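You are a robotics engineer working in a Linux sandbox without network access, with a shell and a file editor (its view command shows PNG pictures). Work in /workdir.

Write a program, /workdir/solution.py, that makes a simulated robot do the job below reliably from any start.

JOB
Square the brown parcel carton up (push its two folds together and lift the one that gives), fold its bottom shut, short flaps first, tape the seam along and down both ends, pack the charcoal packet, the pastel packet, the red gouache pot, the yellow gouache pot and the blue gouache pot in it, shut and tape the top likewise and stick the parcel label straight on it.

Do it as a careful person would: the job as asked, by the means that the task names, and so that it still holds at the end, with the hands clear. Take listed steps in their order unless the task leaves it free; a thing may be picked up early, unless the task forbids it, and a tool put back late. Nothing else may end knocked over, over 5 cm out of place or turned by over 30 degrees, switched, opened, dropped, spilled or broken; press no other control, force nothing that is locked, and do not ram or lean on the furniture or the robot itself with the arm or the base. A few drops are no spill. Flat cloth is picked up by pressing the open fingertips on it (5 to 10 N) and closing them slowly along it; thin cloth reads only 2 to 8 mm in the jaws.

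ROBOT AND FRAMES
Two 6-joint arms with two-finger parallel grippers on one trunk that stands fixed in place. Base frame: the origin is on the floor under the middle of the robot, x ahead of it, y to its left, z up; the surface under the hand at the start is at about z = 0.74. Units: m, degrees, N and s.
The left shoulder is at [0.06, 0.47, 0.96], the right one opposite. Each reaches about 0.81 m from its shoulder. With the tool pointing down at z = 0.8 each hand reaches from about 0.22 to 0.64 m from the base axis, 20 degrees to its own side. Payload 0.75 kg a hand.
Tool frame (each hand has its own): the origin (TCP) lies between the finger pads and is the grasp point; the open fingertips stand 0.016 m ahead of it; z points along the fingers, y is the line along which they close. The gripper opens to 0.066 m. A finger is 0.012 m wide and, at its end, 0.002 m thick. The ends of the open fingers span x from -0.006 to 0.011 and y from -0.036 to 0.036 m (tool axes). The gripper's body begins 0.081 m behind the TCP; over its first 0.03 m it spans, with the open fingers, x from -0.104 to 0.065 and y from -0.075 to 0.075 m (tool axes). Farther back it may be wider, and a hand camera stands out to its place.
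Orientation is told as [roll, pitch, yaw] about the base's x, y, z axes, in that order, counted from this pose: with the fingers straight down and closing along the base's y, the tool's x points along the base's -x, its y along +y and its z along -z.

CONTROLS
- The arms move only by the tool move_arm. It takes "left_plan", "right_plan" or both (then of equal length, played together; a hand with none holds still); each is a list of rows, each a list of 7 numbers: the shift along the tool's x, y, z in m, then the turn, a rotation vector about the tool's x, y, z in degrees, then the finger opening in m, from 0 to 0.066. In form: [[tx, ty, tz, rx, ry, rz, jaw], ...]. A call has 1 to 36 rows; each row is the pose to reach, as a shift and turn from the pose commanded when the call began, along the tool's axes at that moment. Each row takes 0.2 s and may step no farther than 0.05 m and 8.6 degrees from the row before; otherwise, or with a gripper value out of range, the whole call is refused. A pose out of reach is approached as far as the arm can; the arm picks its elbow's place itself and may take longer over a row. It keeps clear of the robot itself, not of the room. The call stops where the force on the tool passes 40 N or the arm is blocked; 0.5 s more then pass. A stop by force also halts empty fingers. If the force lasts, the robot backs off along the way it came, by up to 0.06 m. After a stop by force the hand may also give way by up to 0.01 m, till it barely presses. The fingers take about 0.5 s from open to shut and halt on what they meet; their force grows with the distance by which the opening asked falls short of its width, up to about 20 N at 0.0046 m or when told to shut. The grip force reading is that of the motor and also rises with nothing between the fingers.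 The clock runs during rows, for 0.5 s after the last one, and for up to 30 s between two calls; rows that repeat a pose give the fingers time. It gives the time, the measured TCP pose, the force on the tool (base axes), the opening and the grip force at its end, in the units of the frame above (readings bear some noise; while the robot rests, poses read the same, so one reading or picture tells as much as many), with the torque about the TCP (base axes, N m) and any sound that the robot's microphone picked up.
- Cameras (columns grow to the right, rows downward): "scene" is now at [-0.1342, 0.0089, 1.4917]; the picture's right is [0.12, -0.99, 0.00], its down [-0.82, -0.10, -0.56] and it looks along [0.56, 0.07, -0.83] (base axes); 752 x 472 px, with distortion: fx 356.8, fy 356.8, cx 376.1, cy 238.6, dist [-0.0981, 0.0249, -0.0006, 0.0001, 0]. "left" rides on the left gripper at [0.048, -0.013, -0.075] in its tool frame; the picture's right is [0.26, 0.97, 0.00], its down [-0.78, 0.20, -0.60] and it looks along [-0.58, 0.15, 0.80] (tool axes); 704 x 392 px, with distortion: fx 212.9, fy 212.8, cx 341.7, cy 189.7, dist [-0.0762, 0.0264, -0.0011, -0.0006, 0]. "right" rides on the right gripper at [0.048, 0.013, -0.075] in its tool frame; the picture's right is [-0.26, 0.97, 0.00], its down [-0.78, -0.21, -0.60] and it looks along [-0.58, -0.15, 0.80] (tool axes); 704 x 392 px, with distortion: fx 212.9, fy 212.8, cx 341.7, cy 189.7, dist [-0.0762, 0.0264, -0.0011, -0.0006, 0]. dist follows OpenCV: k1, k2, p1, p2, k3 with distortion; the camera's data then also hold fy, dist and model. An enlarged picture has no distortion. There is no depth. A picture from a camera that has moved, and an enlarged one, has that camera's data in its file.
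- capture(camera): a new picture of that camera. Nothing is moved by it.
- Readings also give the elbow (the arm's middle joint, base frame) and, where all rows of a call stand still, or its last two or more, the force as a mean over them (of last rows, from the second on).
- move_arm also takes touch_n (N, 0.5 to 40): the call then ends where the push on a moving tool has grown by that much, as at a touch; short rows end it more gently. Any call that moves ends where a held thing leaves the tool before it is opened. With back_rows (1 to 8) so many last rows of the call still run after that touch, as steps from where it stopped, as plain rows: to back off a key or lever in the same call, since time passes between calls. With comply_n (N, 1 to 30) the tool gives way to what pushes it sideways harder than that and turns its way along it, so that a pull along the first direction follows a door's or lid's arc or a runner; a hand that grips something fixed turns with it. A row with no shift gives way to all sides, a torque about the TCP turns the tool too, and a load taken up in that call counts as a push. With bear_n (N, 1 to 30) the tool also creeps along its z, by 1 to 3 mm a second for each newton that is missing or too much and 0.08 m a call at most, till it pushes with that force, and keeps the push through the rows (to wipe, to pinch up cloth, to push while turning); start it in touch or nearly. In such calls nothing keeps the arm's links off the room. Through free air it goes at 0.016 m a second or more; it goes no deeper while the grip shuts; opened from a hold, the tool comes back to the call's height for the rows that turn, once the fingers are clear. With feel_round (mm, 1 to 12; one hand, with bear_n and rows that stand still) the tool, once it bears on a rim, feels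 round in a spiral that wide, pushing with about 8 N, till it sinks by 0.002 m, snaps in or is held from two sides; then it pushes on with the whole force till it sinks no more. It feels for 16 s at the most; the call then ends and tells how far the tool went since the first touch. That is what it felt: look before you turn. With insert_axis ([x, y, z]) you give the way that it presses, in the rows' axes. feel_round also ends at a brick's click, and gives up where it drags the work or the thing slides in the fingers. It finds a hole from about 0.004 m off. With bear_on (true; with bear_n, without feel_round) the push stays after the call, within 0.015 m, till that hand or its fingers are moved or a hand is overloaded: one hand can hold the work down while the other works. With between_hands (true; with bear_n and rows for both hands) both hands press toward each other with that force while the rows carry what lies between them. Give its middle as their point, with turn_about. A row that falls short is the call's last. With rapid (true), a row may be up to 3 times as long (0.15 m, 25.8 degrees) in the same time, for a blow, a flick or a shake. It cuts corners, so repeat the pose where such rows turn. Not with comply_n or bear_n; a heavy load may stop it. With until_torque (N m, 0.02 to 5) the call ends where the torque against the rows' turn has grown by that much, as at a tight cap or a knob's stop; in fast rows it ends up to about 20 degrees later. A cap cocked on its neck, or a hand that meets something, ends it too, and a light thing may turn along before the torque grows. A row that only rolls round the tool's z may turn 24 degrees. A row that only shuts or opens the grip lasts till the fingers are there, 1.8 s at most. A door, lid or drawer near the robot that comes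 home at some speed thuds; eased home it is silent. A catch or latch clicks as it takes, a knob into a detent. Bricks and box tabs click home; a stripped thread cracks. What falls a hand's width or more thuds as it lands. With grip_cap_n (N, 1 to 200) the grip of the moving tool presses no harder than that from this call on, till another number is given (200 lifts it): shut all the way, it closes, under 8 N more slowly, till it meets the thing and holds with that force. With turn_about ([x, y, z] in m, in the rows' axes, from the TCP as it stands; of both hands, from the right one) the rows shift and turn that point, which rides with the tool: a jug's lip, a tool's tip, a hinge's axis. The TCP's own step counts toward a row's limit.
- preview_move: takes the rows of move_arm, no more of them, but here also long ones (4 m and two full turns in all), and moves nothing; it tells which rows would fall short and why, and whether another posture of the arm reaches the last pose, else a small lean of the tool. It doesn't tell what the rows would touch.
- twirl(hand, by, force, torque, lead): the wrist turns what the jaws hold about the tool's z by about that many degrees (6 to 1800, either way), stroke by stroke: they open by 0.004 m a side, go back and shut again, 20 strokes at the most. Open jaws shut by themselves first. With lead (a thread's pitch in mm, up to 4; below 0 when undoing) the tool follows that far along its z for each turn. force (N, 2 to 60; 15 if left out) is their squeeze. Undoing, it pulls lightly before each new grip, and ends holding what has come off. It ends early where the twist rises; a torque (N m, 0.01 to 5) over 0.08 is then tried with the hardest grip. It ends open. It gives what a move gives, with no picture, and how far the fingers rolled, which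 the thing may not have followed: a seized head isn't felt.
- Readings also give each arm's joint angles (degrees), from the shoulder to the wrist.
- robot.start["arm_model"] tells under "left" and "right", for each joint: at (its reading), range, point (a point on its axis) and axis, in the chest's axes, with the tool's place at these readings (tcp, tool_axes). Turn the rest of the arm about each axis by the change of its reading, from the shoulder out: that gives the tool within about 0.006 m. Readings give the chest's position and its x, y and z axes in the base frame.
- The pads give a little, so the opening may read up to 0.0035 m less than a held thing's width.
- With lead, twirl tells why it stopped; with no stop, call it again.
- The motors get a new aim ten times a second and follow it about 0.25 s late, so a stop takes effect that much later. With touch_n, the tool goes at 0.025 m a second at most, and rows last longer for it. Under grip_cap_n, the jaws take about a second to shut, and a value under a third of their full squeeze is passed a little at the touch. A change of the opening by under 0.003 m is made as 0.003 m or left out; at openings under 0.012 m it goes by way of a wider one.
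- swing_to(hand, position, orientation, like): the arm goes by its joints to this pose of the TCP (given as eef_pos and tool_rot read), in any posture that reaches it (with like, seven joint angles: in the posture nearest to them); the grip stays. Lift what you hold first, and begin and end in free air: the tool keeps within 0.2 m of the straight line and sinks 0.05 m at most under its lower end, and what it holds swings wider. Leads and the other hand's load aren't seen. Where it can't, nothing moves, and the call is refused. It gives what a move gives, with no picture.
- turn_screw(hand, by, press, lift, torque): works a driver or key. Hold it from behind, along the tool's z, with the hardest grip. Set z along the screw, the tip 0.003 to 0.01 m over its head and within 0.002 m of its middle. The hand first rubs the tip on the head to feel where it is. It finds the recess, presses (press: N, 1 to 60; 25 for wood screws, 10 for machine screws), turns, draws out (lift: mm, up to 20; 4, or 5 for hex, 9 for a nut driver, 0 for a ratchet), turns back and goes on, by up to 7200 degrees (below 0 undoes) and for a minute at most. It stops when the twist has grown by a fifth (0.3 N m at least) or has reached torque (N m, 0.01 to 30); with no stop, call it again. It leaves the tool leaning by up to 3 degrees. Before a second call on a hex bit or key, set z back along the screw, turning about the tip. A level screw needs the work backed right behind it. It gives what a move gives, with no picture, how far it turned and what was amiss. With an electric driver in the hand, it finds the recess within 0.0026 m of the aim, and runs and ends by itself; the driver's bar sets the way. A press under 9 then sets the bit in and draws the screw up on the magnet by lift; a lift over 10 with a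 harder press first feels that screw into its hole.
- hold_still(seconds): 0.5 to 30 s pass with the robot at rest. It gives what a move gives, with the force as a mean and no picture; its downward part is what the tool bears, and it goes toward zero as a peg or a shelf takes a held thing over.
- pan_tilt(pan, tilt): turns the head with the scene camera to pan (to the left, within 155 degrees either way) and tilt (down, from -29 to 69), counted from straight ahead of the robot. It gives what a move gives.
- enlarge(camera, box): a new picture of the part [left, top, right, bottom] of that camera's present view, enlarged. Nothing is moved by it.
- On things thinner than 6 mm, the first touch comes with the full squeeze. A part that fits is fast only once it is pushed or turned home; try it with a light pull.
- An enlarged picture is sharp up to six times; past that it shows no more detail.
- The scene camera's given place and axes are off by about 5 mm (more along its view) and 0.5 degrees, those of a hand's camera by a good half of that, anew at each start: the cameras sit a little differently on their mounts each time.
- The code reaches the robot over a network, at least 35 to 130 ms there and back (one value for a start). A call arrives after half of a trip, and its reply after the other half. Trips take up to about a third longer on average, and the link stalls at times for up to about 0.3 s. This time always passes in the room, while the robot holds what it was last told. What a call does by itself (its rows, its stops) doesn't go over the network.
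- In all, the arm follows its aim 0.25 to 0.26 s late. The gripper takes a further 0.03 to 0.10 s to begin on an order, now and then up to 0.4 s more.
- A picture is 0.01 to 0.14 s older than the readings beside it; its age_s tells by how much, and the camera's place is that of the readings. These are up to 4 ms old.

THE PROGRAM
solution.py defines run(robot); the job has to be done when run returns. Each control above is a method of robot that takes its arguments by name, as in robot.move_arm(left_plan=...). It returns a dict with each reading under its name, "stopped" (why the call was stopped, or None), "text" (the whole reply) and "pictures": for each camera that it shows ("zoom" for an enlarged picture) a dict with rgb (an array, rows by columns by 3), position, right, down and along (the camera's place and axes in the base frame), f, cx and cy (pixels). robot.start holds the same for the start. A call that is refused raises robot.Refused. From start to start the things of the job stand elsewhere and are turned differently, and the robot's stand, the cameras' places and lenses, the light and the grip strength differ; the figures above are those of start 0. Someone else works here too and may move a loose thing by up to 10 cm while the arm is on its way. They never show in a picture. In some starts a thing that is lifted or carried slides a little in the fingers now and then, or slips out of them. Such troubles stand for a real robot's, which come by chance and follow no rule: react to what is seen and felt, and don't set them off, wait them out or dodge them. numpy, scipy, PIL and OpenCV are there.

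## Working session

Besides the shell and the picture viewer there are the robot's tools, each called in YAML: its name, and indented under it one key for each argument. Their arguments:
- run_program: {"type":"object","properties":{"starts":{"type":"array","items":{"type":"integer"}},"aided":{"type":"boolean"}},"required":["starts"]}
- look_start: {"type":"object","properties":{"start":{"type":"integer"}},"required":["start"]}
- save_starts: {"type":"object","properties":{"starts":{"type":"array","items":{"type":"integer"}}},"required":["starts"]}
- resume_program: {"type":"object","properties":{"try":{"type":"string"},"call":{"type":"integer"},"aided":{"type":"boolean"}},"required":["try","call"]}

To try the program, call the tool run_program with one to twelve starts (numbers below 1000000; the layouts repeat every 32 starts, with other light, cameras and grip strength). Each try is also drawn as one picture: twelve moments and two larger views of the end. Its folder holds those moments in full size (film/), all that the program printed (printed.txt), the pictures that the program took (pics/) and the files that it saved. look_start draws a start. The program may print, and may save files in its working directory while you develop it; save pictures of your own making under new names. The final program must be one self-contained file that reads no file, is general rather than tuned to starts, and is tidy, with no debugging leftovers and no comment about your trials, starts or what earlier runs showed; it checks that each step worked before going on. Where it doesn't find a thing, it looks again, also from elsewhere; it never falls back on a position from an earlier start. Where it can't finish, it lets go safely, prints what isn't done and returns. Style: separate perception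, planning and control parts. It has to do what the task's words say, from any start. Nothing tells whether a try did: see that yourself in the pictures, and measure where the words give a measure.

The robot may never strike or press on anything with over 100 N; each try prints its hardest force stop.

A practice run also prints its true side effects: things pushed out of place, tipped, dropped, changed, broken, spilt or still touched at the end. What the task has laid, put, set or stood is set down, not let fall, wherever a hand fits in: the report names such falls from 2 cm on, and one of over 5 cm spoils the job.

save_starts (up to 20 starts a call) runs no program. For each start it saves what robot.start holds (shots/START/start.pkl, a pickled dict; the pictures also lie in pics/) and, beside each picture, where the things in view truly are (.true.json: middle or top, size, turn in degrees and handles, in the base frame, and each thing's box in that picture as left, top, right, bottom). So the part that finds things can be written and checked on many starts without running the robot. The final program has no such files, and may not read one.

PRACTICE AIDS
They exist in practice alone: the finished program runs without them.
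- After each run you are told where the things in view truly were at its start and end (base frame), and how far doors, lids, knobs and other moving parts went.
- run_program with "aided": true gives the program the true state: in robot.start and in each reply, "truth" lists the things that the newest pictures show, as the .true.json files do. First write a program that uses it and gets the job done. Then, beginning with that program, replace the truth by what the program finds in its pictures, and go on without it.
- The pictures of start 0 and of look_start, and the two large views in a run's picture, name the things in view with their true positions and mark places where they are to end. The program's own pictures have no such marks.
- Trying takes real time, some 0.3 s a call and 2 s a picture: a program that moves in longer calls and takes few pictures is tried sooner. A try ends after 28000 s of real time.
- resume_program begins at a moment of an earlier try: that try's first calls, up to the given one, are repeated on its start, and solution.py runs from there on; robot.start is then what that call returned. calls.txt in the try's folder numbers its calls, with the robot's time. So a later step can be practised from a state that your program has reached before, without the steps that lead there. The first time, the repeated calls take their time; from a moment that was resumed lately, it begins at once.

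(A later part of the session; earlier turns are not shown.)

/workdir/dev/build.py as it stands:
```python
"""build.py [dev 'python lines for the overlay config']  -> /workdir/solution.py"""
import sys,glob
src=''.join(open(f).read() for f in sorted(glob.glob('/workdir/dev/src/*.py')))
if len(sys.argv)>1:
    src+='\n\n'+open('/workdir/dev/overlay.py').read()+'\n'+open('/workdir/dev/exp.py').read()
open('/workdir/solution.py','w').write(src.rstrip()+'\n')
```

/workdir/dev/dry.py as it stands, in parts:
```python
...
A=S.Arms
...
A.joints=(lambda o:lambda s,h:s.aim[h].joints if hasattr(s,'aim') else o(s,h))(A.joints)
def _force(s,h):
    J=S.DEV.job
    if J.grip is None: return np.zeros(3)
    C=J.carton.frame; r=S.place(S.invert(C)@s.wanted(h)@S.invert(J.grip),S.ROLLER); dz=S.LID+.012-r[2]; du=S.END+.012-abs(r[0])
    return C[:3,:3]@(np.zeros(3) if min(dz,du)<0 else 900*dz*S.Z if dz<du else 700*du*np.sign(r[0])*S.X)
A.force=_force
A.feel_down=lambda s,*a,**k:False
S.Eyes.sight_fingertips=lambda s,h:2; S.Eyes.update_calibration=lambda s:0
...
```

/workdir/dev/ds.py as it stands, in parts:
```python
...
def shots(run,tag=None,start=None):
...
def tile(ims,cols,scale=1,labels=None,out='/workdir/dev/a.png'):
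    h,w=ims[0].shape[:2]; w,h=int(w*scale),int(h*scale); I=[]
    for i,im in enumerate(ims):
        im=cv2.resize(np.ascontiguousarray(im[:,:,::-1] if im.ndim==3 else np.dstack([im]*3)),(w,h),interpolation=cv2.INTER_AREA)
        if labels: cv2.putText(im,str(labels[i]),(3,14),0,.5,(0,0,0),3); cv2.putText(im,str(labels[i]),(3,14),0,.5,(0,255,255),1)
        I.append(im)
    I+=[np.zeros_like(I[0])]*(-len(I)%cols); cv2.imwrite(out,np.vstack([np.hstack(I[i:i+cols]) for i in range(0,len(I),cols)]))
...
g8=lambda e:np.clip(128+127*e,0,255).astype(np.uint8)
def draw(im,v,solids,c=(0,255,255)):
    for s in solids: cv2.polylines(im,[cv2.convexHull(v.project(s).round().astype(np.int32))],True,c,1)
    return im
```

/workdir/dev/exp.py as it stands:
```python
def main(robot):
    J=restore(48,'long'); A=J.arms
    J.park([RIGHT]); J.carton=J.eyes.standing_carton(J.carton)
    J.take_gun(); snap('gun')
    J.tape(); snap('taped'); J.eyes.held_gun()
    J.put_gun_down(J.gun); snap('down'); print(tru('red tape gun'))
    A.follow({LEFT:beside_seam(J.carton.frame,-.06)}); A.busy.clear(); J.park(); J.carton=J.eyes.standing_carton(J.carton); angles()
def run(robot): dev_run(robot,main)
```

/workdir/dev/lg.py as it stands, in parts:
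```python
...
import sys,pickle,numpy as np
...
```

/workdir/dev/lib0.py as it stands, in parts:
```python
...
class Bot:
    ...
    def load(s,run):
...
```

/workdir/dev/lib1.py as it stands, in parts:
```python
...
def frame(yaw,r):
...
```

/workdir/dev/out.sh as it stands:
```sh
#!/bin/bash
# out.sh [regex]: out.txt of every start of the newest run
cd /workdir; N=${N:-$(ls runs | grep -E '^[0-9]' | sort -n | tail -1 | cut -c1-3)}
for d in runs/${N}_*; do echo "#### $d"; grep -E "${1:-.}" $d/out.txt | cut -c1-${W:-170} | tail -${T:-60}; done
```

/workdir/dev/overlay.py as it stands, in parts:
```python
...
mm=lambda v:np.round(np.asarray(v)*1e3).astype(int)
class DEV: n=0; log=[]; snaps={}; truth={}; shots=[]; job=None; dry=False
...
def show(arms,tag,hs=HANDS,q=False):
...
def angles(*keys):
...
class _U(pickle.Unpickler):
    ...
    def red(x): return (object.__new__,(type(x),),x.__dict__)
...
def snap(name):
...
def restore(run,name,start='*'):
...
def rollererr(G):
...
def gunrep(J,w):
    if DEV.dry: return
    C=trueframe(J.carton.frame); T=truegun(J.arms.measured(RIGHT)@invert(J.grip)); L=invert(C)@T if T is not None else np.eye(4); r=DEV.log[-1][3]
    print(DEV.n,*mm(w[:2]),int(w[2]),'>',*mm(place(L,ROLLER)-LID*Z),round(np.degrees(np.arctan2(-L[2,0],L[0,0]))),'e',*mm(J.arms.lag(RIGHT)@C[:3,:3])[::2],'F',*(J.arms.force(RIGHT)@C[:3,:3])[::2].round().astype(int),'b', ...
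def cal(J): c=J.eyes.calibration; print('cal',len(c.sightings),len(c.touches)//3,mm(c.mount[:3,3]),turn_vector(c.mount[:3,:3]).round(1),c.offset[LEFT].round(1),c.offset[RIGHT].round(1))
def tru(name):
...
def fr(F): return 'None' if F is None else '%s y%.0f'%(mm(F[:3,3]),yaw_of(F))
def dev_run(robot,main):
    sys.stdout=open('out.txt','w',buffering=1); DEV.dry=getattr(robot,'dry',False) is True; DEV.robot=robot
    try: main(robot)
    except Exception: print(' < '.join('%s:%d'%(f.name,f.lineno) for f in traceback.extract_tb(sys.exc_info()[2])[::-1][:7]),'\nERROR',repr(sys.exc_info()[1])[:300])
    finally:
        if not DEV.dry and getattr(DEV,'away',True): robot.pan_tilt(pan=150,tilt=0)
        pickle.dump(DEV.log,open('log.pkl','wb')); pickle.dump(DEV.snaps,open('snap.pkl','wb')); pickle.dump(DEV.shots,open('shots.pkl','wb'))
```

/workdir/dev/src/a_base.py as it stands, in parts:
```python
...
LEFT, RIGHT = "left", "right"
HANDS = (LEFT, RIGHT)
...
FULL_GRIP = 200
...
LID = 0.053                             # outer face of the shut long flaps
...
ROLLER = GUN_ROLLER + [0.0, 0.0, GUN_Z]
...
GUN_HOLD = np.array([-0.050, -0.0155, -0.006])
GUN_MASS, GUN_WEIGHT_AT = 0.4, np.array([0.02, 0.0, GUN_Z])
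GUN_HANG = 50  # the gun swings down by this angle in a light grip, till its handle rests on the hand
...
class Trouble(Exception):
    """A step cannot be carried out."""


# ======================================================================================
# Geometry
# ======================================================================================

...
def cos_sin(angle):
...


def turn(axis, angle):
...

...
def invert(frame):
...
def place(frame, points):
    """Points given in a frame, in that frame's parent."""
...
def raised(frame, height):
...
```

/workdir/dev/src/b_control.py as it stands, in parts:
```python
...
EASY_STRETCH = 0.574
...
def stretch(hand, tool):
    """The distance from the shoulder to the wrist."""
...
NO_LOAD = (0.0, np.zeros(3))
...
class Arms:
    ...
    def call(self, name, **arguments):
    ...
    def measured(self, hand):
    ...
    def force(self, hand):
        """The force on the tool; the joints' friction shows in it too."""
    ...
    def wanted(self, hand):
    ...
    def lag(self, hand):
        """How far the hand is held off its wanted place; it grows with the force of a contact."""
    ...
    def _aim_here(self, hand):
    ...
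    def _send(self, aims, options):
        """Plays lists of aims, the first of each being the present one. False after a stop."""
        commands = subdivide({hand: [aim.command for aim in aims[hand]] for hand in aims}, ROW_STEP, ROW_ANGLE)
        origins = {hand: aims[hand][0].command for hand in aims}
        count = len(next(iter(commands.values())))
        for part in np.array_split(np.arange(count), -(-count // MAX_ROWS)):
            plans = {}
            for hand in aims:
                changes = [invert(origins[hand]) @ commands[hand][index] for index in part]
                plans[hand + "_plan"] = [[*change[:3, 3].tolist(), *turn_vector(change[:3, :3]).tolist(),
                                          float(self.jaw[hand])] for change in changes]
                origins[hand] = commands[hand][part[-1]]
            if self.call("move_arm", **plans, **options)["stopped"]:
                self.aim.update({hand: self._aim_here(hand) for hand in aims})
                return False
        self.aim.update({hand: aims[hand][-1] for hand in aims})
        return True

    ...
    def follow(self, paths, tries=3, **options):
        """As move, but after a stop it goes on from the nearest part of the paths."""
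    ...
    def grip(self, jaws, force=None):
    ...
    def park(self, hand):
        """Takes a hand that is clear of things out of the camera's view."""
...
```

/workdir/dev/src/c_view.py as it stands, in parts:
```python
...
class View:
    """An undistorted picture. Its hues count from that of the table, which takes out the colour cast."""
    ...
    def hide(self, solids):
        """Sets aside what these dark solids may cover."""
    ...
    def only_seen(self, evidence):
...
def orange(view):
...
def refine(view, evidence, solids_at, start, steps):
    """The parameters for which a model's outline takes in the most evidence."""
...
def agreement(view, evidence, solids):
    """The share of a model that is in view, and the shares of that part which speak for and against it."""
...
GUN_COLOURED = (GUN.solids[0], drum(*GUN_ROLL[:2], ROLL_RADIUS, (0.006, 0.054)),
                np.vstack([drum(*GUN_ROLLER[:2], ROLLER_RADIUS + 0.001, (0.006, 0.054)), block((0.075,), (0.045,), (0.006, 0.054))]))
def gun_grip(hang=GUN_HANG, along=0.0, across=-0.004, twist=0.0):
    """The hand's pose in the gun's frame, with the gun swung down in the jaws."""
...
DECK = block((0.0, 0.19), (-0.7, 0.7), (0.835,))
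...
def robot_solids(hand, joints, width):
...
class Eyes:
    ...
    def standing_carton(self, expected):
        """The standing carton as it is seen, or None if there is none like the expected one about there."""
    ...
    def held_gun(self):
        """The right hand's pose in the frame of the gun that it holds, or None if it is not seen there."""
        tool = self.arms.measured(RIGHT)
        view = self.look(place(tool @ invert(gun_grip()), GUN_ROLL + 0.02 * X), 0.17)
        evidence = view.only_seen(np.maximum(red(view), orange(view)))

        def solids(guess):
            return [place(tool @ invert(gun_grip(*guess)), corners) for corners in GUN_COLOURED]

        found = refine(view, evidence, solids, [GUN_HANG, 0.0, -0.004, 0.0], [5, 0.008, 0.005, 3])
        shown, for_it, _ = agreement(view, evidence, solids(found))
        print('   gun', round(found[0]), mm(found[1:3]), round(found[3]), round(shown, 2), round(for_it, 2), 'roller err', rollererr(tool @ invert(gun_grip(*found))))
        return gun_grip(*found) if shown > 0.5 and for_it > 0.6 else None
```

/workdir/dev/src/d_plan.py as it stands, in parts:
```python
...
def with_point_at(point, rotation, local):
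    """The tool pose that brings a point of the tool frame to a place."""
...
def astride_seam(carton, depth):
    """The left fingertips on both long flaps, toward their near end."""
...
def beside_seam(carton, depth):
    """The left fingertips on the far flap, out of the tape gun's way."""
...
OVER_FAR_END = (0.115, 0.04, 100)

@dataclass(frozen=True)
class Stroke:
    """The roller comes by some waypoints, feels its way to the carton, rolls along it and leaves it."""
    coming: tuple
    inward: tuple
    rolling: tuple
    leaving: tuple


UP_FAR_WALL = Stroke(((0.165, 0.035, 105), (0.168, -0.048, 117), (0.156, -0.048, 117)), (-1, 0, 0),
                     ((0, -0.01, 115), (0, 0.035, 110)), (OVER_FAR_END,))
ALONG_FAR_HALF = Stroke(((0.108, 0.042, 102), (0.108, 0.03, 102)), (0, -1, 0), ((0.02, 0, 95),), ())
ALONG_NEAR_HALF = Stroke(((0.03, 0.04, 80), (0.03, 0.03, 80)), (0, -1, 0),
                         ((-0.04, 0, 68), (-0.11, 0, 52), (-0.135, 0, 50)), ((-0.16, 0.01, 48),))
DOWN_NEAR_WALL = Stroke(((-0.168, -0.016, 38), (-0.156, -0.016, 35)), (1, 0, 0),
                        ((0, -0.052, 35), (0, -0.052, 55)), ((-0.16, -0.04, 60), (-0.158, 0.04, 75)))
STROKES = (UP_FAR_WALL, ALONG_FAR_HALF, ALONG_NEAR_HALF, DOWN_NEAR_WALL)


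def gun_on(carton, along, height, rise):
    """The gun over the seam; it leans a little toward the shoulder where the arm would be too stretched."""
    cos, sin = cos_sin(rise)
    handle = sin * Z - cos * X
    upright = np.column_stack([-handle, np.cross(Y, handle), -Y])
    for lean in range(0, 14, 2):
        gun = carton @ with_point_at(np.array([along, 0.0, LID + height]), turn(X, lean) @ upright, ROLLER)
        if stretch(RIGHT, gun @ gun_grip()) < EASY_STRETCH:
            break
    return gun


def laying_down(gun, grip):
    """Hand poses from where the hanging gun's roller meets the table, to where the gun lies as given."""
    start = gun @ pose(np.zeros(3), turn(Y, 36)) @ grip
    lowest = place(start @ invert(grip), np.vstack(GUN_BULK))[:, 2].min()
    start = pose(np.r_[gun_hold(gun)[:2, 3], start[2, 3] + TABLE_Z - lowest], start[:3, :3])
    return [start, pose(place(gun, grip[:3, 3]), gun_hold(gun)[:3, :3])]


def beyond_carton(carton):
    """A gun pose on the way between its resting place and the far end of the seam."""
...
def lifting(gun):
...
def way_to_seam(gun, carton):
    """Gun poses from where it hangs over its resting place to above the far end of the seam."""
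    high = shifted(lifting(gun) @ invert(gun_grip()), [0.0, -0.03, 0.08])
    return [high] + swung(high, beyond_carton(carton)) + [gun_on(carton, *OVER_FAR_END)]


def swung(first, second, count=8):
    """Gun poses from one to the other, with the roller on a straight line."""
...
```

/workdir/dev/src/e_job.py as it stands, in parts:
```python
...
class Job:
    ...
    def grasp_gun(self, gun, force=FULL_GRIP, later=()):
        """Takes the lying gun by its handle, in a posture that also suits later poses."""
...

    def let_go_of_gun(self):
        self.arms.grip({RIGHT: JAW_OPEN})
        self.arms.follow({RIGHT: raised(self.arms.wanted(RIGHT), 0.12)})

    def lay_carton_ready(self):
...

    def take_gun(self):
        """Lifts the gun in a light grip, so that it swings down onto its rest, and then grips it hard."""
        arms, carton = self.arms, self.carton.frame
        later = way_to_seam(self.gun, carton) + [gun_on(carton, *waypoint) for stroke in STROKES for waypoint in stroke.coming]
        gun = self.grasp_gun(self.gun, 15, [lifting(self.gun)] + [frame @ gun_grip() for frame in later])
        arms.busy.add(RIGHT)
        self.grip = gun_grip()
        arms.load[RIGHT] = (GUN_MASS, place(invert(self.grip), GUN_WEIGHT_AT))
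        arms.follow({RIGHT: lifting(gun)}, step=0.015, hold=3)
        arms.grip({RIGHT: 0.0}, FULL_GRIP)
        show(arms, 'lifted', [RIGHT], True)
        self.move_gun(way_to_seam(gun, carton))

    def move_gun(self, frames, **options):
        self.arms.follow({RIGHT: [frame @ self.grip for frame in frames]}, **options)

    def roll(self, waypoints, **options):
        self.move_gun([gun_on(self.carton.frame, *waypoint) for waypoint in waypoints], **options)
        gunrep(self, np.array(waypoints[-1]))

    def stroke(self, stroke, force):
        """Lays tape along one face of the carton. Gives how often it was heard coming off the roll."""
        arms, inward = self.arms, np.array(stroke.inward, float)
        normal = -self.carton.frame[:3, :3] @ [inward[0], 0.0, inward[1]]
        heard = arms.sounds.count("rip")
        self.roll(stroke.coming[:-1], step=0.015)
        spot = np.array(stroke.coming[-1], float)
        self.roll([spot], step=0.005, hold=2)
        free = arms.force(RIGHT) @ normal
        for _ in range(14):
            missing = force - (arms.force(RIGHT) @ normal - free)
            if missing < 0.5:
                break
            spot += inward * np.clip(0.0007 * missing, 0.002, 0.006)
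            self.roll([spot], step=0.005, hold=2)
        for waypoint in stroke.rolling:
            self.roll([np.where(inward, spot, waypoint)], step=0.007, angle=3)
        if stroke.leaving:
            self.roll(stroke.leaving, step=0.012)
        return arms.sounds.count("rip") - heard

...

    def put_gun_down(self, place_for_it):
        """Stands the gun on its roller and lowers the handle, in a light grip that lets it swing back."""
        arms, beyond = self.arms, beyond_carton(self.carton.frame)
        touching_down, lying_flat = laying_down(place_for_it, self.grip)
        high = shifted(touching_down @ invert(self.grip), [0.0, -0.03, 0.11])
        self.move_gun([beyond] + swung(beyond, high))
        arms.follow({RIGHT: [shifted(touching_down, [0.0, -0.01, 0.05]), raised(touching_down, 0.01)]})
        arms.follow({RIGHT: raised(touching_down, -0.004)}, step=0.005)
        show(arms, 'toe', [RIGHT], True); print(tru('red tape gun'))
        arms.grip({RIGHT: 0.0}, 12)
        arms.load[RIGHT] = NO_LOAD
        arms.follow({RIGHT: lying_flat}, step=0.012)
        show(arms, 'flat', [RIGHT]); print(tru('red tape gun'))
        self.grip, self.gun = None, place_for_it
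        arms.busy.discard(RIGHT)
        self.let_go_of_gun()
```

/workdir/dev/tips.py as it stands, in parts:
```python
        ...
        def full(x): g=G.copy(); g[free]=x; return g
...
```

```bash
cd /workdir; python3 - <<'E'
import re
def sub(f,a,b,n=1):
    s=open(f).read(); assert s.count(a)>=1,(f,a); open(f,'w').write(s.replace(a,b) if n==0 else s.replace(a,b,n))
def between(f,a,b,new):
    s=open(f).read(); i=s.index(a); j=s.index(b,i) if b else len(s); open(f,'w').write(s[:i]+new+s[j:])
open('dev/ed.py','w').write('''D='/workdir/dev/src/'; A,B,C,P,J=[D+n for n in('a_base.py','b_control.py','c_view.py','d_plan.py','e_job.py')]
def sub(f,a,b,n=1):
    s=open(f).read(); assert s.count(a)>=1,(f,a); open(f,'w').write(s.replace(a,b) if n==0 else s.replace(a,b,n))
def between(f,a,b,new):
    s=open(f).read(); i=s.index(a); j=s.index(b,i) if b else len(s); open(f,'w').write(s[:i]+new+s[j:])
def add(f,new): open(f,'a').write(new)
''')
E
cd dev; python3 - <<'E'
from ed import *
sub(A,'GUN_MASS, GUN_WEIGHT_AT = 0.4','GUN_MASS, GUN_WEIGHT_AT = 0.58')
between(P,'@dataclass(frozen=True)\nclass Stroke','def laying_down','''@dataclass(frozen=True)
class Stroke:
    """The roller comes by some waypoints, feels its way to the carton, rolls along it and leaves it."""
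    coming: tuple
    inward: tuple
    rolling: tuple
    leaving: tuple
    press: float


UP_FAR_WALL = Stroke(((0.165, 0.035, 105), (0.168, -0.045, 117), (0.146, -0.045, 117)), (-1, 0, 0),
                     ((0, -0.025, 117), (0, -0.005, 115), (0, 0.035, 110)), (OVER_FAR_END,), 0.008)
ALONG_FAR_HALF = Stroke(((0.106, 0.04, 100), (0.106, 0.022, 100)), (0, -1, 0),
                        ((0.07, 0, 100), (0.015, 0, 97)), ((0.015, 0.025, 97),), 0.006)
ALONG_NEAR_HALF = Stroke(((0.025, 0.03, 95), (0.025, 0.022, 95)), (0, -1, 0),
                         ((-0.02, 0, 92), (-0.07, 0, 88), (-0.118, 0, 85)), ((-0.135, 0.025, 80),), 0.006)
DOWN_NEAR_WALL = Stroke(((-0.165, 0.02, 55), (-0.168, -0.014, 36), (-0.146, -0.014, 35)), (1, 0, 0),
                        ((0, -0.033, 35), (0, -0.05, 35)), ((-0.16, -0.04, 38), (-0.165, 0.03, 55)), 0.008)
STROKES = (UP_FAR_WALL, ALONG_FAR_HALF, ALONG_NEAR_HALF, DOWN_NEAR_WALL)


def gun_on(carton, along, height, rise):
    """The gun over the seam; it leans a little toward the shoulder where the arm would be too stretched."""
    cos, sin = cos_sin(rise)
    handle = sin * Z - cos * X
    upright = np.column_stack([-handle, np.cross(Y, handle), -Y])

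    def leaning(angle):
        return carton @ with_point_at(np.array([along, 0.0, LID + height]), turn(X, angle) @ upright, ROLLER)

    leans = [12, 6, 0]
    return leaning(np.interp(EASY_STRETCH, [stretch(RIGHT, leaning(lean) @ gun_grip()) for lean in leans], leans))


''')
between(J,'    def stroke(self','    def put_gun_down','''    def roller_lag(self):
        roller = place(invert(self.grip), ROLLER)
        return place(self.arms.measured(RIGHT), roller) - place(self.arms.wanted(RIGHT), roller)

    def stroke(self, stroke, harder=0.0):
        """Lays tape along one face of the carton. Gives how often it was heard coming off the roll."""
        inward = np.array(stroke.inward, float)
        normal = -self.carton.frame[:3, :3] @ [inward[0], 0.0, inward[1]]
        heard = self.arms.sounds.count("rip")

        def missing():
            return stroke.press + harder - self.roller_lag() @ normal

        self.roll(stroke.coming, step=0.012)
        spot = np.array(stroke.coming[-1], float)
        for _ in range(6):
            if missing() > 0.001:
                spot += inward * np.clip(missing(), 0.002, 0.007)
                self.roll([spot], step=0.005, hold=1)
        for waypoint in stroke.rolling:
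            spot = np.where(inward, spot, waypoint)
            self.roll([spot], step=0.007, angle=3)
            spot += inward * np.clip(missing(), -0.003, 0.003)
        self.roll(stroke.leaving, step=0.012)
        return self.arms.sounds.count("rip") - heard

    def tape(self):
        arms, carton = self.arms, self.carton.frame
        self.grip = self.eyes.held_gun()
        print(self.stroke(UP_FAR_WALL))
        print(self.stroke(ALONG_FAR_HALF))
        arms.follow({LEFT: [raised(astride_seam(carton, 0.0), 0.02), beside_seam(carton, -0.02), beside_seam(carton, 0.016)]},
                    step=0.015)
        print(self.stroke(ALONG_NEAR_HALF))
        print(self.stroke(DOWN_NEAR_WALL))
        self.roll([(0.0, 0.045, 90), OVER_FAR_END])

''')
sub('/workdir/dev/overlay.py',"'e',*mm(J.arms.lag(RIGHT)@C[:3,:3])[::2],'F',*(J.arms.force(RIGHT)@C[:3,:3])[::2].round().astype(int),","'e',*mm(J.roller_lag()@C[:3,:3])[::2],")
sub('/workdir/dev/overlay.py',"        if not DEV.dry and getattr(DEV,'away',True): robot.pan_tilt(pan=150,tilt=0)\n","")
between('/workdir/dev/dry.py','def _force','A.feel_down','''def _lag(J):
    C=J.carton.frame; r=S.place(S.invert(C)@J.arms.wanted('right')@S.invert(J.grip),S.ROLLER); dz=S.LID+.012-r[2]; du=S.END+.012-abs(r[0])
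    return C[:3,:3]@(np.zeros(3) if min(dz,du)<0 else dz*S.Z if dz<du else du*np.sign(r[0])*S.X)
S.Job.roller_lag=_lag
''')
open('exp.py','w').write('''def main(robot):
    J=restore(48,'long'); A=J.arms
    J.park([RIGHT]); J.carton=J.eyes.standing_carton(J.carton)
    J.take_gun(); snap('gun')
    J.tape(); snap('taped'); J.eyes.held_gun()
    global gunrep
    gunrep=lambda *a:None
    print('again',[J.stroke(s,.002) for s in STROKES]); J.roll([(0.0, 0.045, 90), OVER_FAR_END]); J.eyes.held_gun()
    J.put_gun_down(J.gun); snap('down'); print(tru('red tape gun'))
    A.follow({LEFT:beside_seam(J.carton.frame,-.06)}); A.busy.clear(); J.park(); J.carton=J.eyes.standing_carton(J.carton); angles(); snap('clear')
def run(robot): dev_run(robot,main)
''')
E
cd ..; python3 dev/build.py dev && python3 dev/dry.py
```

```text
   ! right over deck z 0.844 in grasp_gun:1321 arms.follow({RIGHT: [raised(gun_hold(gun), 0.05), gun_hold(g
   ! right over deck z 0.844 in grip:432 self.move({}, jaws=jaws, hold=3 if force is None else 7, **o
   ! right over deck z 0.844 in take_gun:1475 arms.follow({RIGHT: lifting(gun)}, step=0.015, hold=3)
   ! right glides 14 mm from carton in take_gun:1478 self.move_gun(way_to_seam(gun, carton))
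== gun @142 t=349.5
   ! right q3min 49 in tape:1516 print(self.stroke(UP_FAR_WALL))
   ! right q3min 49 in tape:1521 print(self.stroke(DOWN_NEAR_WALL))
   ! right glides 11 mm from carton in tape:1522 self.roll([(0.0, 0.045, 90), OVER_FAR_END])
== taped @175 t=349.5
   ! right q3min 49 in main:1638 print('again',[J.stroke(s,.002) for s in STROKES]); J.roll([
   ! right glides 11 mm from carton in main:1638 print('again',[J.stroke(s,.002) for s in STROKES]); J.roll([
   ! right glides 15 mm from carton in put_gun_down:1529 self.move_gun([beyond] + swung(beyond, high))
   ! right over deck z 0.840 in put_gun_down:1535 arms.follow({RIGHT: lying_flat}, step=0.012)
   ! right over deck z 0.840 in let_go_of_gun:1329 self.arms.follow({RIGHT: raised(self.arms.wanted(RIGHT), 0.1
== down @216 t=349.5
== clear @220 t=349.5
 t 172
```

resume_program:
  try: "048_start5"
  call: 131
  aided: true

```text
start 5: the program ran to its end; ended at 386 s after 13 calls; force stops 0; side effects: wj carton back bottom is still touched; wj carton front bottom is still touched; picture: runs/051_start5/film.png
truly, at the start (base frame, m): charcoal packet middle [0.528, 0.525, 0.76], turned -59.0 degrees; brown parcel carton inside top [0.344, 0.167, 0.828], turned -107.0 degrees; pastel packet middle [0.456, 0.481, 0.759], turned -59.0 degrees; red gouache pot middle [0.338, 0.357, 0.774], turned -59.0 degrees; yellow gouache pot middle [0.291, 0.434, 0.774], turned -59.0 degrees; blue gouache pot middle [0.379, 0.434, 0.774], turned -59.0 degrees; parcel label middle [0.418, -0.401, 0.815], turned -92.0 degrees; brown parcel carton back bottom flap middle [0.248, 0.018, 0.752], turned to 0.0 degrees (shut 90.0, open 0.0); brown parcel carton back wall middle [0.338, -0.009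, 0.752], turned to 178.0 degrees (shut 90.0, open 0.0); brown parcel carton back top flap middle [0.428, -0.036, 0.752], turned to 0.0 degrees (shut 90.0, open 0.0); brown parcel carton front bottom flap middle [0.297, 0.181, 0.742], turned to 0.0 degrees (shut 90.0, open 0.0); brown parcel carton left bottom flap middle [0.311, 0.213, 0.749], turned to 0.0 degrees (shut 90.0, open 0.0); brown parcel carton left wall middle [0.397, 0.187, 0.749], turned to 2.0 degrees (shut 90.0, open 0.0); brown parcel carton front top flap middle [0.477, 0.127, 0.742], turned to 0.0 degrees (shut 90.0, open 0.0); brown parcel carton left top flap middle [0.483, 0.161, 0.749], turned to 0.0 degrees (shut 90.0, open 0.0); parcel goods board middle [0.421, 0.46, 0.744], turned -59.0 degrees
truly, at the end (base frame, m): brown parcel carton middle [0.327, -0.145, 0.876], turned -32.0 degrees; charcoal packet middle [0.528, 0.525, 0.76], turned -59.0 degrees; brown parcel carton inside top [0.373, -0.071, 0.921], turned -32.0 degrees; pastel packet middle [0.456, 0.481, 0.759], turned -59.0 degrees; red gouache pot middle [0.338, 0.357, 0.774], turned -59.0 degrees; yellow gouache pot middle [0.291, 0.434, 0.774], turned -59.0 degrees; blue gouache pot middle [0.379, 0.434, 0.774], turned -59.0 degrees; parcel label middle [0.418, -0.401, 0.815], turned -92.0 degrees; brown parcel carton left bottom flap middle [0.304, -0.026, 0.919], turned to 95.3 degrees (shut 90.0, open 0.0); brown parcel carton back bottom flap middle [0.39, -0.031, 0.929], turned to 87.7 degrees (shut 90.0, open 0.0); brown parcel carton front bottom flap middle [0.35, -0.108, 0.93], turned to 86.7 degrees (shut 90.0, open 0.0); brown parcel carton left wall middle [0.267, -0.005, 0.876], turned to 92.1 degrees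 (shut 90.0, open 0.0); brown parcel carton back wall middle [0.413, 0.006, 0.876], turned to 87.9 degrees (shut 90.0, open 0.0); brown parcel carton right bottom flap middle [0.436, -0.112, 0.919], turned to 95.0 degrees (shut 90.0, open 0.0); brown parcel carton left top flap middle [0.267, -0.005, 0.787], turned to 0.0 degrees (shut 90.0, open 0.0); brown parcel carton front top flap middle [0.328, -0.143, 0.783], turned to 2.4 degrees (shut 90.0, open 0.0)
truly, parts that move: brown parcel carton back bottom flap turns from 90 (shut) to 0 (open) degrees: 0 at the start, 0 to 90.4 on the way, 87.7 at the end; brown parcel carton back wall turns from 90 (shut) to 0 (open) degrees: 178 at the start, 87.9 to 178 on the way, 87.9 at the end; brown parcel carton back top flap turns from 90 (shut) to 0 (open) degrees: 0 at the start, 0 to 0 on the way, 0 at the end; brown parcel carton front bottom flap turns from 90 (shut) to 0 (open) degrees: 0 at the start, 0 to 90.2 on the way, 86.7 at the end; brown parcel carton left bottom flap turns from 90 (shut) to 0 (open) degrees: 0 at the start, 0 to 95.3 on the way, 95.3 at the end; brown parcel carton left wall turns from 90 (shut) to 0 (open) degrees: 2 at the start, 2 to 92.1 on the way, 92.1 at the end; brown parcel carton front top flap turns from 90 (shut) to 0 (open) degrees: 0 at the start, 0 to 2.4 on the way, 2.4 at the end; brown parcel carton left top flap turns from 90 (shut) to 0 (open) degrees: 0 at the start, 0 to 0 on the way, 0 at the end
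```

```bash
cd /workdir; T=90 dev/out.sh
```

```text
#### runs/051_start5
restored 048_start5 long 0.0
   seen [380 -68] [-31.  95.  94.  90.  90.] 0.79 0.93 | true in [373 -70 921] y-32.0
  [139] STOP stopped in row 6 (right hand): the held thing left the tool; the comma
[141] lifted r p[ 290 -317  962] e[3 1 9] w0 q[  33  -13  124    0   68 -154]
== gun @143 t=386.2
   gun 101 [23 60] -72 0.0 0.0 roller err None
move_gun:1481 < roll:1484 < stroke:1500 < tape:1516 < main:1635 < dev_run:1626 
ERROR ValueError('matmul: Input operand 1 does not have enough dimensions (has 0, gufunc core with signature (n?,k),(k,m?)->(n?,m?) requires 1)')
```

```bash
cd /workdir; python3 dev/lg.py 51 5 134 143 'red tape gun'; python3 dev/lg.py 50 5 134 142 'red tape gun'; cat runs/051_start5/printed.txt | cut -c1-300 | head; python3 - <<'E'
import pickle
for n,name,kw,rp,w in pickle.load(open('/workdir/runs/051_start5/log.pkl','rb')):
    if n in(138,139,140): print(n,kw,rp['stopped'],rp['t'],rp['right_grip_width'],rp['right_grip_force'],rp.get('heard'))
E
```

```text
134 move - [330 -27 940] [ 472 -443 1154] 
135 move [ 330 -282  769]y7.0 t0 [330 -27 940] [ 287 -308  863] 
136 enla [ 330 -282  769]y7.0 t0 
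137 move [ 330 -282  769]y7.0 t0 [330 -27 940] [ 287 -302  764] 
138 move [ 330 -280  769]y6.0 t0 [330 -27 940] [ 286 -302  763] 
139 move [ 325 -285  769]y9.0 t0 [330 -28 941] [ 288 -309  844] 
140 move - [329 -28 941] [ 289 -318  960] 
141 move - [329 -28 942] [ 290 -318  961] 
142 move - [330 -28 943] [ 429 -249 1117] 
143 move - [330 -28 944] [ 531 -159 1161] 
134 move - [330 -27 940] [ 473 -443 1154] 
135 move [ 330 -282  769]y7.0 t0 [330 -27 940] [ 287 -307  863] 
136 enla [ 330 -282  769]y7.0 t0 
137 move [ 330 -282  769]y7.0 t0 [330 -27 940] [ 286 -302  764] 
138 move [ 330 -280  769]y6.0 t0 [330 -27 940] [ 286 -302  763] 
139 move [ 325 -292  919]y9.0 t49 [330 -27 940] [ 286 -318  951] 
140 move [ 325 -293  922]y9.0 t48 [330 -27 940] [ 287 -318  954] 
141 move [ 458 -260 1062]y-28.0 t79 [329 -28 940] [ 428 -253 1107] 
142 move [ 534 -174 1092]y136.0 t93 [329 -28 940] [ 532 -161 1145] 
138 {'grip_cap_n': 15} None 369.5 0.0223 14.6 None
139 {} stopped in row 6 (right hand): the held thing left the tool; the commanded pose is now the measured one 371.8 0.0 18.9 None
140 {} None 374.5 0.0 18.7 None
```

View /workdir/runs/051_start5/film.png

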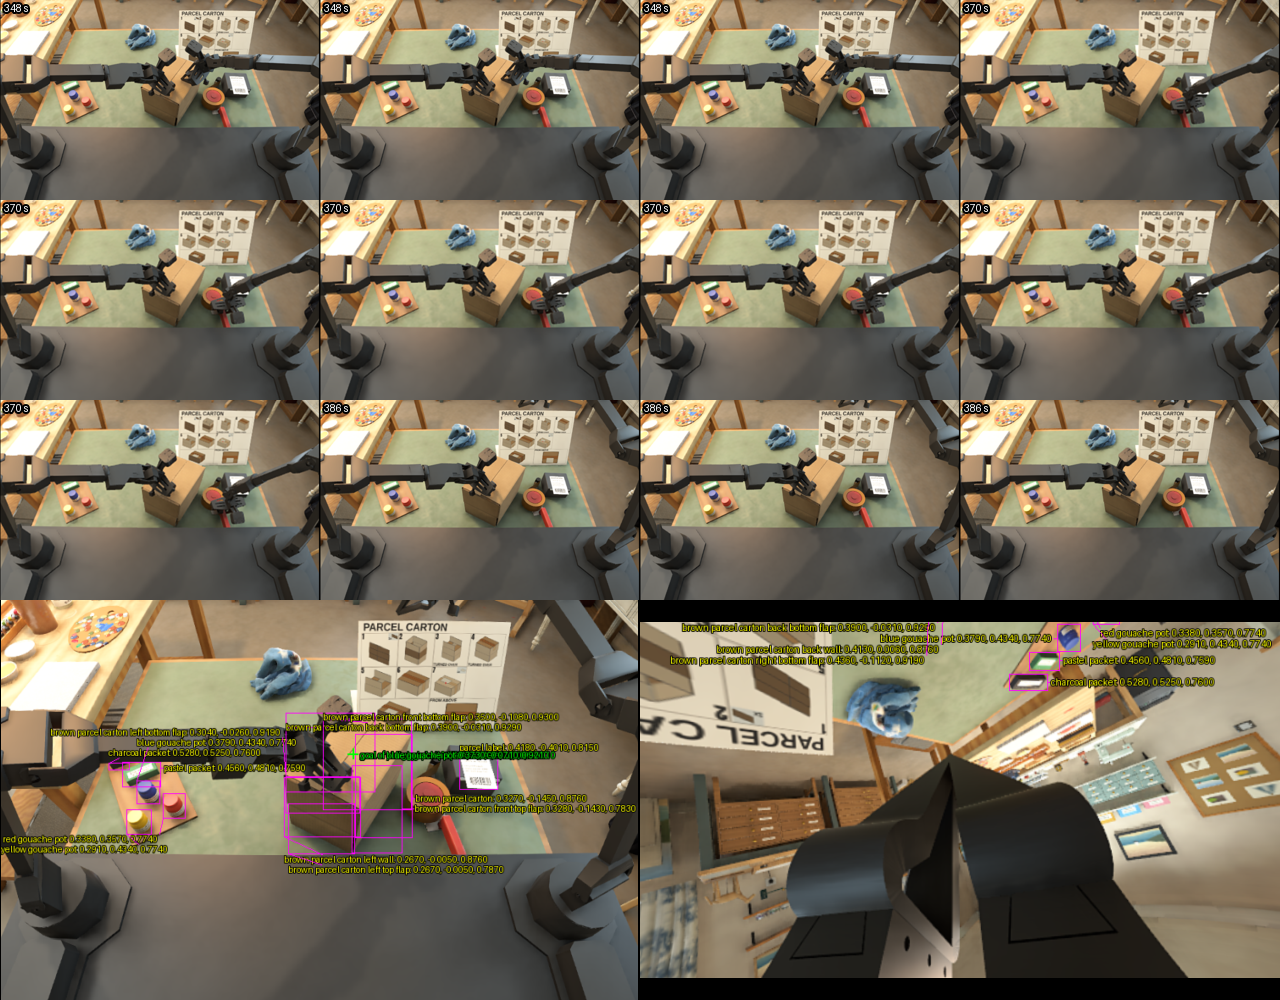

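```bash
cd /workdir/dev; python3 - <<'E'
from ed import *
sub(A,'''    """A step cannot be carried out."""
''','''    """A step cannot be carried out."""


class Slipped(Trouble):
    """What a hand held has left its jaws."""
''')
sub(B,'''            if self.call("move_arm", **plans, **options)["stopped"]:
                self.aim.update({hand: self._aim_here(hand) for hand in aims})
                return False
''','''            stopped = self.call("move_arm", **plans, **options)["stopped"]
            if stopped:
                self.aim.update({hand: self._aim_here(hand) for hand in aims})
                if "left the tool" in stopped:
                    raise Slipped("something has slipped out of the jaws")
                return False
''')
between(J,'    def take_gun','    def move_gun','''    def take_gun(self):
        """Lifts the gun in a light grip, so that it swings down onto its rest, and then grips it hard."""
        arms, carton = self.arms, self.carton.frame
        later = way_to_seam(self.gun, carton) + [gun_on(carton, *waypoint) for stroke in STROKES for waypoint in stroke.coming]
        for _ in range(4):
            self.gun = self.grasp_gun(self.gun, 15, [lifting(self.gun)] + [frame @ gun_grip() for frame in later])
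            self.hold_gun(gun_grip())
            try:
                arms.follow({RIGHT: lifting(self.gun)}, step=0.015, hold=3)
                arms.grip({RIGHT: 0.0}, FULL_GRIP)
                show(arms, 'lifted', [RIGHT], True)
                return self.move_gun(way_to_seam(self.gun, carton))
            except Slipped:
                self.let_go_of_gun()
        raise Trouble("the gun keeps slipping out of the jaws")

    def hold_gun(self, grip):
        self.grip = grip
        self.arms.busy.add(RIGHT)
        self.arms.load[RIGHT] = (GUN_MASS, place(invert(grip), GUN_WEIGHT_AT))

''')
sub(J,'''    def let_go_of_gun(self):
''','''    def let_go_of_gun(self):
        self.grip, self.arms.load[RIGHT] = None, NO_LOAD
        self.arms.busy.discard(RIGHT)
''')
sub(J,'''        self.grip, self.gun = None, place_for_it
        arms.busy.discard(RIGHT)
''','''        self.gun = place_for_it
''')
E
cd ..; python3 dev/build.py dev && python3 dev/dry.py 'ERR|<'
```

```text
 t 172
```

resume_program:
  try: "048_start5"
  call: 131
  aided: true

```text
start 5: the program ran to its end; ended at 527 s after 90 calls; force stops 0; side effects: none; picture: runs/052_start5/film.png
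truly, at the start (base frame, m): charcoal packet middle [0.528, 0.525, 0.76], turned -59.0 degrees; brown parcel carton inside top [0.344, 0.167, 0.828], turned -107.0 degrees; pastel packet middle [0.456, 0.481, 0.759], turned -59.0 degrees; red gouache pot middle [0.338, 0.357, 0.774], turned -59.0 degrees; yellow gouache pot middle [0.291, 0.434, 0.774], turned -59.0 degrees; blue gouache pot middle [0.379, 0.434, 0.774], turned -59.0 degrees; parcel label middle [0.418, -0.401, 0.815], turned -92.0 degrees; brown parcel carton back bottom flap middle [0.248, 0.018, 0.752], turned to 0.0 degrees (shut 90.0, open 0.0); brown parcel carton back wall middle [0.338, -0.009, 0.752], turned to 178.0 degrees (shut 90.0, open 0.0); brown parcel carton back top flap middle [0.428, -0.036, 0.752], turned to 0.0 degrees (shut 90.0, open 0.0); brown parcel carton front bottom flap middle [0.297, 0.181, 0.742], turned to 0.0 degrees (shut 90.0, open 0.0); brown parcel carton left bottom flap middle [0.311, 0.213, 0.749], turned to 0.0 degrees (shut 90.0, open 0.0); brown parcel carton left wall middle [0.397, 0.187, 0.749], turned to 2.0 degrees (shut 90.0, open 0.0); brown parcel carton front top flap middle [0.477, 0.127, 0.742], turned to 0.0 degrees (shut 90.0, open 0.0); brown parcel carton left top flap middle [0.483, 0.161, 0.749], turned to 0.0 degrees (shut 90.0, open 0.0); parcel goods board middle [0.421, 0.46, 0.744], turned -59.0 degrees
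truly, at the end (base frame, m): brown parcel carton middle [0.328, -0.14, 0.876], turned -31.0 degrees; charcoal packet middle [0.528, 0.525, 0.76], turned -59.0 degrees; brown parcel carton inside top [0.373, -0.066, 0.921], turned -31.0 degrees; pastel packet middle [0.456, 0.481, 0.759], turned -59.0 degrees; red gouache pot middle [0.338, 0.357, 0.774], turned -59.0 degrees; yellow gouache pot middle [0.291, 0.434, 0.774], turned -59.0 degrees; blue gouache pot middle [0.379, 0.434, 0.774], turned -59.0 degrees; parcel label middle [0.418, -0.401, 0.815], turned -92.0 degrees; label feeder middle [0.444, -0.402, 0.777], turned -92.0 degrees; red tape gun middle [0.33, -0.279, 0.769], turned 8.0 degrees; brown parcel carton right bottom flap middle [0.437, -0.107, 0.919], turned to 95.0 degrees (shut 90.0, open 0.0); brown parcel carton front bottom flap middle [0.35, -0.104, 0.927], turned to 90.2 degrees (shut 90.0, open 0.0); brown parcel carton right wall middle [0.474, -0.128, 0.876], turned to 92.0 degrees (shut 90.0, open 0.0); parcel goods board middle [0.421, 0.46, 0.744], turned -59.0 degrees; carton leaflet middle [0.724, -0.317, 0.873], turned -88.0 degrees
truly, parts that move: brown parcel carton back bottom flap turns from 90 (shut) to 0 (open) degrees: 0 at the start, 0 to 90.4 on the way, 90.4 at the end; brown parcel carton back wall turns from 90 (shut) to 0 (open) degrees: 178 at the start, 87.9 to 178 on the way, 88 at the end; brown parcel carton back top flap turns from 90 (shut) to 0 (open) degrees: 0 at the start, 0 to 0 on the way, 0 at the end; brown parcel carton front bottom flap turns from 90 (shut) to 0 (open) degrees: 0 at the start, 0 to 90.4 on the way, 90.2 at the end; brown parcel carton left bottom flap turns from 90 (shut) to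 0 (open) degrees: 0 at the start, 0 to 95.3 on the way, 95.3 at the end; brown parcel carton left wall turns from 90 (shut) to 0 (open) degrees: 2 at the start, 2 to 92.1 on the way, 92 at the end; brown parcel carton front top flap turns from 90 (shut) to 0 (open) degrees: 0 at the start, 0 to 2.1 on the way, 0.8 at the end; brown parcel carton left top flap turns from 90 (shut) to 0 (open) degrees: 0 at the start, 0 to 0 on the way, 0 at the end
```

```bash
cd /workdir; T=90 dev/out.sh
```

```text
#### runs/052_start5
restored 048_start5 long 0.0
   seen [380 -68] [-31.  95.  94.  90.  90.] 0.79 0.93 | true in [373 -70 921] y-32.0
[140] lifted r p[ 287 -316  954] e[0 2 1] w22 q[  34  -12  124    0   68 -154]
== gun @142 t=385.0
   gun 49 [ 0 -4] 0 0.92 0.63 roller err [5 1 2]
144 146 -45 117 > 148 9 -55 117 e -1 -5 b 372 -71 -32 
145 139 -45 117 > 141 9 -54 117 e 1 -5 b 372 -71 -32 
146 132 -45 117 > 135 6 -57 117 e 0 -6 b 372 -71 -32 
147 125 -45 117 > 132 7 -55 116 e 6 -5 b 372 -71 -32 
148 123 -45 117 > 134 7 -56 115 e 8 -5 b 372 -71 -32 
149 123 -25 117 > 133 4 -35 116 e 7 -5 b 372 -71 -32 
150 122 -5 115 > 134 4 -20 113 e 8 -8 b 372 -71 -32 
151 121 35 110 > 127 9 25 109 e 1 -3 b 372 -71 -32 
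152 115 40 100 > 119 7 32 100 e 0 -3 b 372 -71 -32 
0
153 106 22 100 > 112 7 19 99 e 2 2 b 372 -71 -32 
154 106 18 100 > 111 4 11 99 e 0 -2 b 372 -71 -32 
155 106 11 100 > 110 7 10 99 e -1 5 b 372 -71 -32 
156 106 9 100 > 107 7 11 100 e -3 7 b 372 -71 -32 rip
157 70 9 100 > 71 6 11 100 e -1 6 b 372 -71 -32 rip
158 15 9 97 > 18 4 10 97 e -1 6 b 372 -71 -32 rip, rip
159 15 25 97 > 18 3 19 97 e 0 -1 b 372 -71 -32 
4
161 25 22 95 > 26 -2 16 96 e -2 -2 b 373 -66 -31 
162 25 15 95 > 28 -2 11 95 e -2 0 b 373 -66 -31 
163 25 9 95 > 27 0 11 95 e -3 6 b 373 -66 -31 rip
164 -20 9 92 > -17 1 11 92 e 0 6 b 373 -66 -31 rip
165 -70 9 88 > -63 -1 11 88 e 1 6 b 373 -66 -31 rip, rip
166 -118 8 85 > -111 0 11 85 e 1 6 b 373 -66 -31 rip
167 -135 25 80 > -131 -2 22 81 e -1 0 b 373 -66 -31 
5
168 -146 -14 35 > -141 -3 -18 36 e -2 -4 b 373 -66 -31 
169 -140 -14 35 > -138 -2 -21 36 e -5 -6 b 373 -66 -31 
170 -136 -14 35 > -138 -5 -21 37 e -7 -5 b 373 -66 -31 
171 -136 -33 35 > -137 -6 -38 37 e -7 -4 b 373 -66 -31 
172 -135 -50 35 > -137 -6 -57 37 e -7 -5 b 373 -66 -31 
173 -165 30 55 > -163 -3 23 56 e -2 -3 b 373 -66 -31 
0
174 115 40 100 > 117 -3 36 100 e 0 0 b 373 -66 -31 snap
== taped @174 t=441.5
   gun 50 [-5 -3] -2 0.93 0.64 roller err [ -3 -12   7]
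again [0, 4, 5, 0]
   gun 54 [-58  -4] -18 0.92 0.7 roller err [-74 -62  17]
[213] toe r p[ 287 -303  873] e[ 0  0 -1] w22 q[  42   -8  139  -13   38 -136]
red tape gun [ 333 -279  849] y7.0 t35
[215] flat r p[ 288 -303  762] e[1 0 2] w22
red tape gun [ 330 -279  769] y8.0 t0
== down @217 t=518.9
red tape gun [ 330 -279  769] y8.0 t0
   seen [379 -66] [-30.  95.  95.  91.  91.] 1.0 0.94 | true in [373 -66 921] y-31.0
   T fb=90 rb=95
== clear @221 t=526.5
```

```bash
cd /workdir/dev; python3 - <<'E'
from ds import *
S=shots(52,'held_gun'); I=[]
for s in S[::2]:
    v=View(s['pic'],s['mount'],s['hue']); tool=s['tool'][RIGHT]
    v.hide([DECK]+[c for h in HANDS for c in robot_solids(h,s['q'][h],s['width'][h])])
    e=v.only_seen(np.maximum(red(v),orange(v)))
    im=s['pic']['rgb'].copy(); draw(im,v,[place(tool@invert(gun_grip()),c) for c in GUN_COLOURED]); I+=[im,np.dstack([g8(e)]*3)]
tile(I,2,.8)
E
```

```text
(no output)
```

View /workdir/dev/a.png

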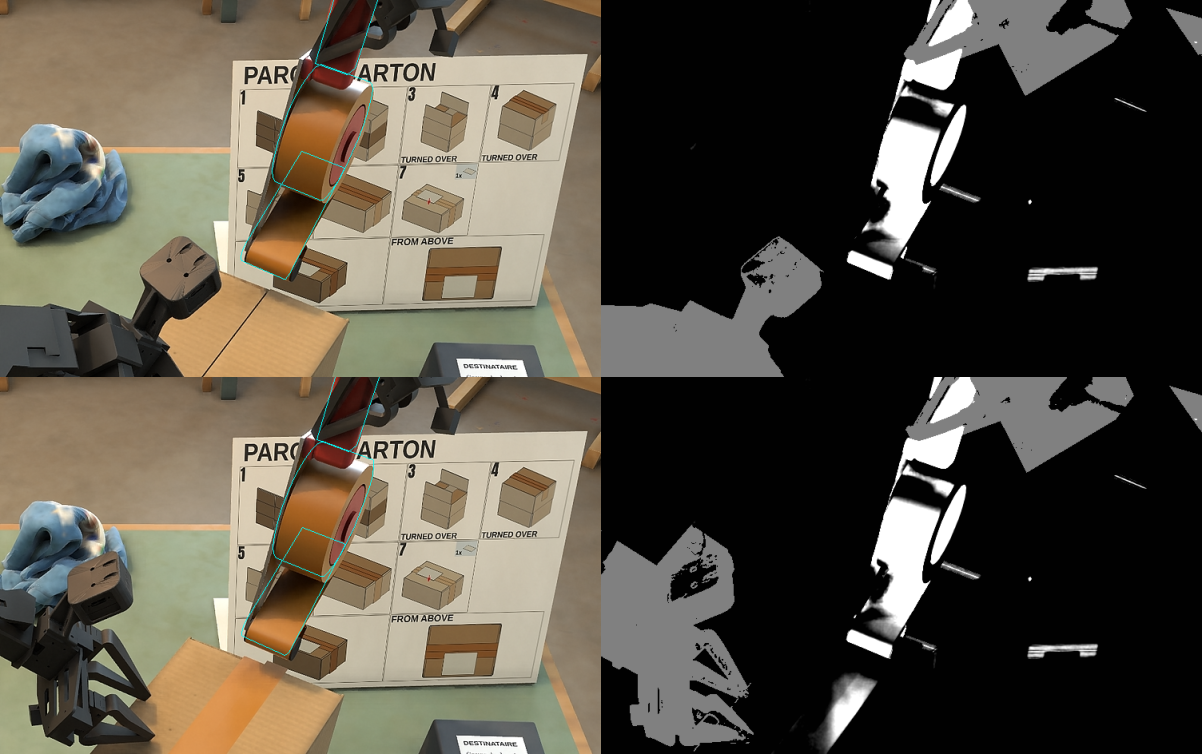

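```bash
cd /workdir/dev; python3 - <<'E'
from ed import *
between(C,"        def solids(guess):\n            return [place(tool @ invert(gun_grip(*guess))","        shown, for_it, _ = agreement(view, evidence, solids(found))","""        def grip(guess):
            return gun_grip(*([GUN_HANG, 0.0, -0.004, 0.0] + np.tanh(guess) * [14, 0.03, 0.012, 12]))

        def solids(guess):
            return [place(tool @ invert(grip(guess)), corners) for corners in GUN_COLOURED]

        found = refine(view, evidence, solids, np.zeros(4), np.full(4, 0.3))
""")
between(C,"        print('   gun',",None,"""        print('   gun', (np.tanh(found) * [14, 30, 12, 12]).round(), round(shown, 2), round(for_it, 2), 'roller err', rollererr(tool @ invert(grip(found))))
        return grip(found) if shown > 0.5 and for_it > 0.45 else None
""")
sub(P,"    return [high] + swung(high, beyond_carton(carton)) + [gun_on(carton, *OVER_FAR_END)]","    return [high] + swung(high, beyond_carton(carton))")
sub(P,"to above the far end of the seam","to beside the far end of the seam")
between(P,"UP_FAR_WALL = ","STROKES = ","""UP_FAR_WALL = Stroke(((0.165, 0.035, 105), (0.168, -0.036, 117), (0.14, -0.036, 117)), (-1, 0, 0),
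                     ((0, -0.025, 117), (0, -0.005, 115), (0, 0.035, 110)), (OVER_FAR_END,), 0.022)
ALONG_FAR_HALF = Stroke(((0.103, 0.04, 100), (0.103, 0.02, 100)), (0, -1, 0),
                        ((0.07, 0, 100), (0.012, 0, 97)), ((0.015, 0.025, 97),), 0.012)
ALONG_NEAR_HALF = Stroke(((0.02, 0.03, 95), (0.02, 0.02, 95)), (0, -1, 0),
                         ((-0.02, 0, 92), (-0.07, 0, 88), (-0.118, 0, 85)), ((-0.135, 0.025, 80),), 0.012)
DOWN_NEAR_WALL = Stroke(((-0.165, 0.02, 55), (-0.168, -0.01, 36), (-0.146, -0.01, 35)), (1, 0, 0),
                        ((0, -0.03, 35), (0, -0.048, 35), (0, -0.048, 55)), ((-0.16, -0.04, 55), (-0.165, 0.03, 60)), 0.022)
""")
between(J,'    def stroke(self','    def put_gun_down','''    def stroke(self, stroke):
        """Lays tape along one face of the carton. Gives how often it was heard coming off the roll."""
        inward = np.array(stroke.inward, float)
        normal = -self.carton.frame[:3, :3] @ [inward[0], 0.0, inward[1]]
        heard = self.arms.sounds.count("rip")
        self.roll(stroke.coming, step=0.012)
        spot = np.array(stroke.coming[-1], float)
        for _ in range(14):
            if self.arms.sounds.count("rip") > heard or self.roller_lag() @ normal > stroke.press:
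                break
            spot += inward * 0.003
            self.roll([spot], step=0.005, hold=1)
        press = self.roller_lag() @ normal + 0.002
        for waypoint in stroke.rolling:
            spot = np.where(inward, spot + inward * np.clip(press - self.roller_lag() @ normal, -0.003, 0.003), waypoint)
            self.roll([spot], step=0.007, angle=3)
        self.roll(stroke.leaving, step=0.012)
        return self.arms.sounds.count("rip") - heard

    def tape(self):
        arms, carton = self.arms, self.carton.frame
        self.grip = self.eyes.held_gun()
        print(self.stroke(UP_FAR_WALL))
        print(self.stroke(ALONG_FAR_HALF))
        arms.follow({LEFT: [raised(astride_seam(carton, 0.0), 0.02), beside_seam(carton, -0.02), beside_seam(carton, 0.016)]},
                    step=0.015)
        print(self.stroke(ALONG_NEAR_HALF))
        print(self.stroke(DOWN_NEAR_WALL))
        self.roll([(0.0, 0.05, 90), OVER_FAR_END])
        self.move_gun([beyond_carton(carton)])

''')
open('exp.py','w').write('''def main(robot):
    J=restore(48,'long'); A=J.arms
    J.park([RIGHT]); J.carton=J.eyes.standing_carton(J.carton)
    J.take_gun(); snap('gun')
    J.tape(); snap('taped'); J.eyes.held_gun()
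    J.put_gun_down(J.gun); snap('down'); print(tru('red tape gun'),fr(J.gun_home))
    A.follow({LEFT:beside_seam(J.carton.frame,-.06)}); A.busy.clear(); J.park(); J.carton=J.eyes.standing_carton(J.carton); angles(); snap('clear')
def run(robot): dev_run(robot,main)
''')
E
cd ..; python3 dev/build.py dev && python3 dev/dry.py 'ERR|<'
```

```text
 t 140
```

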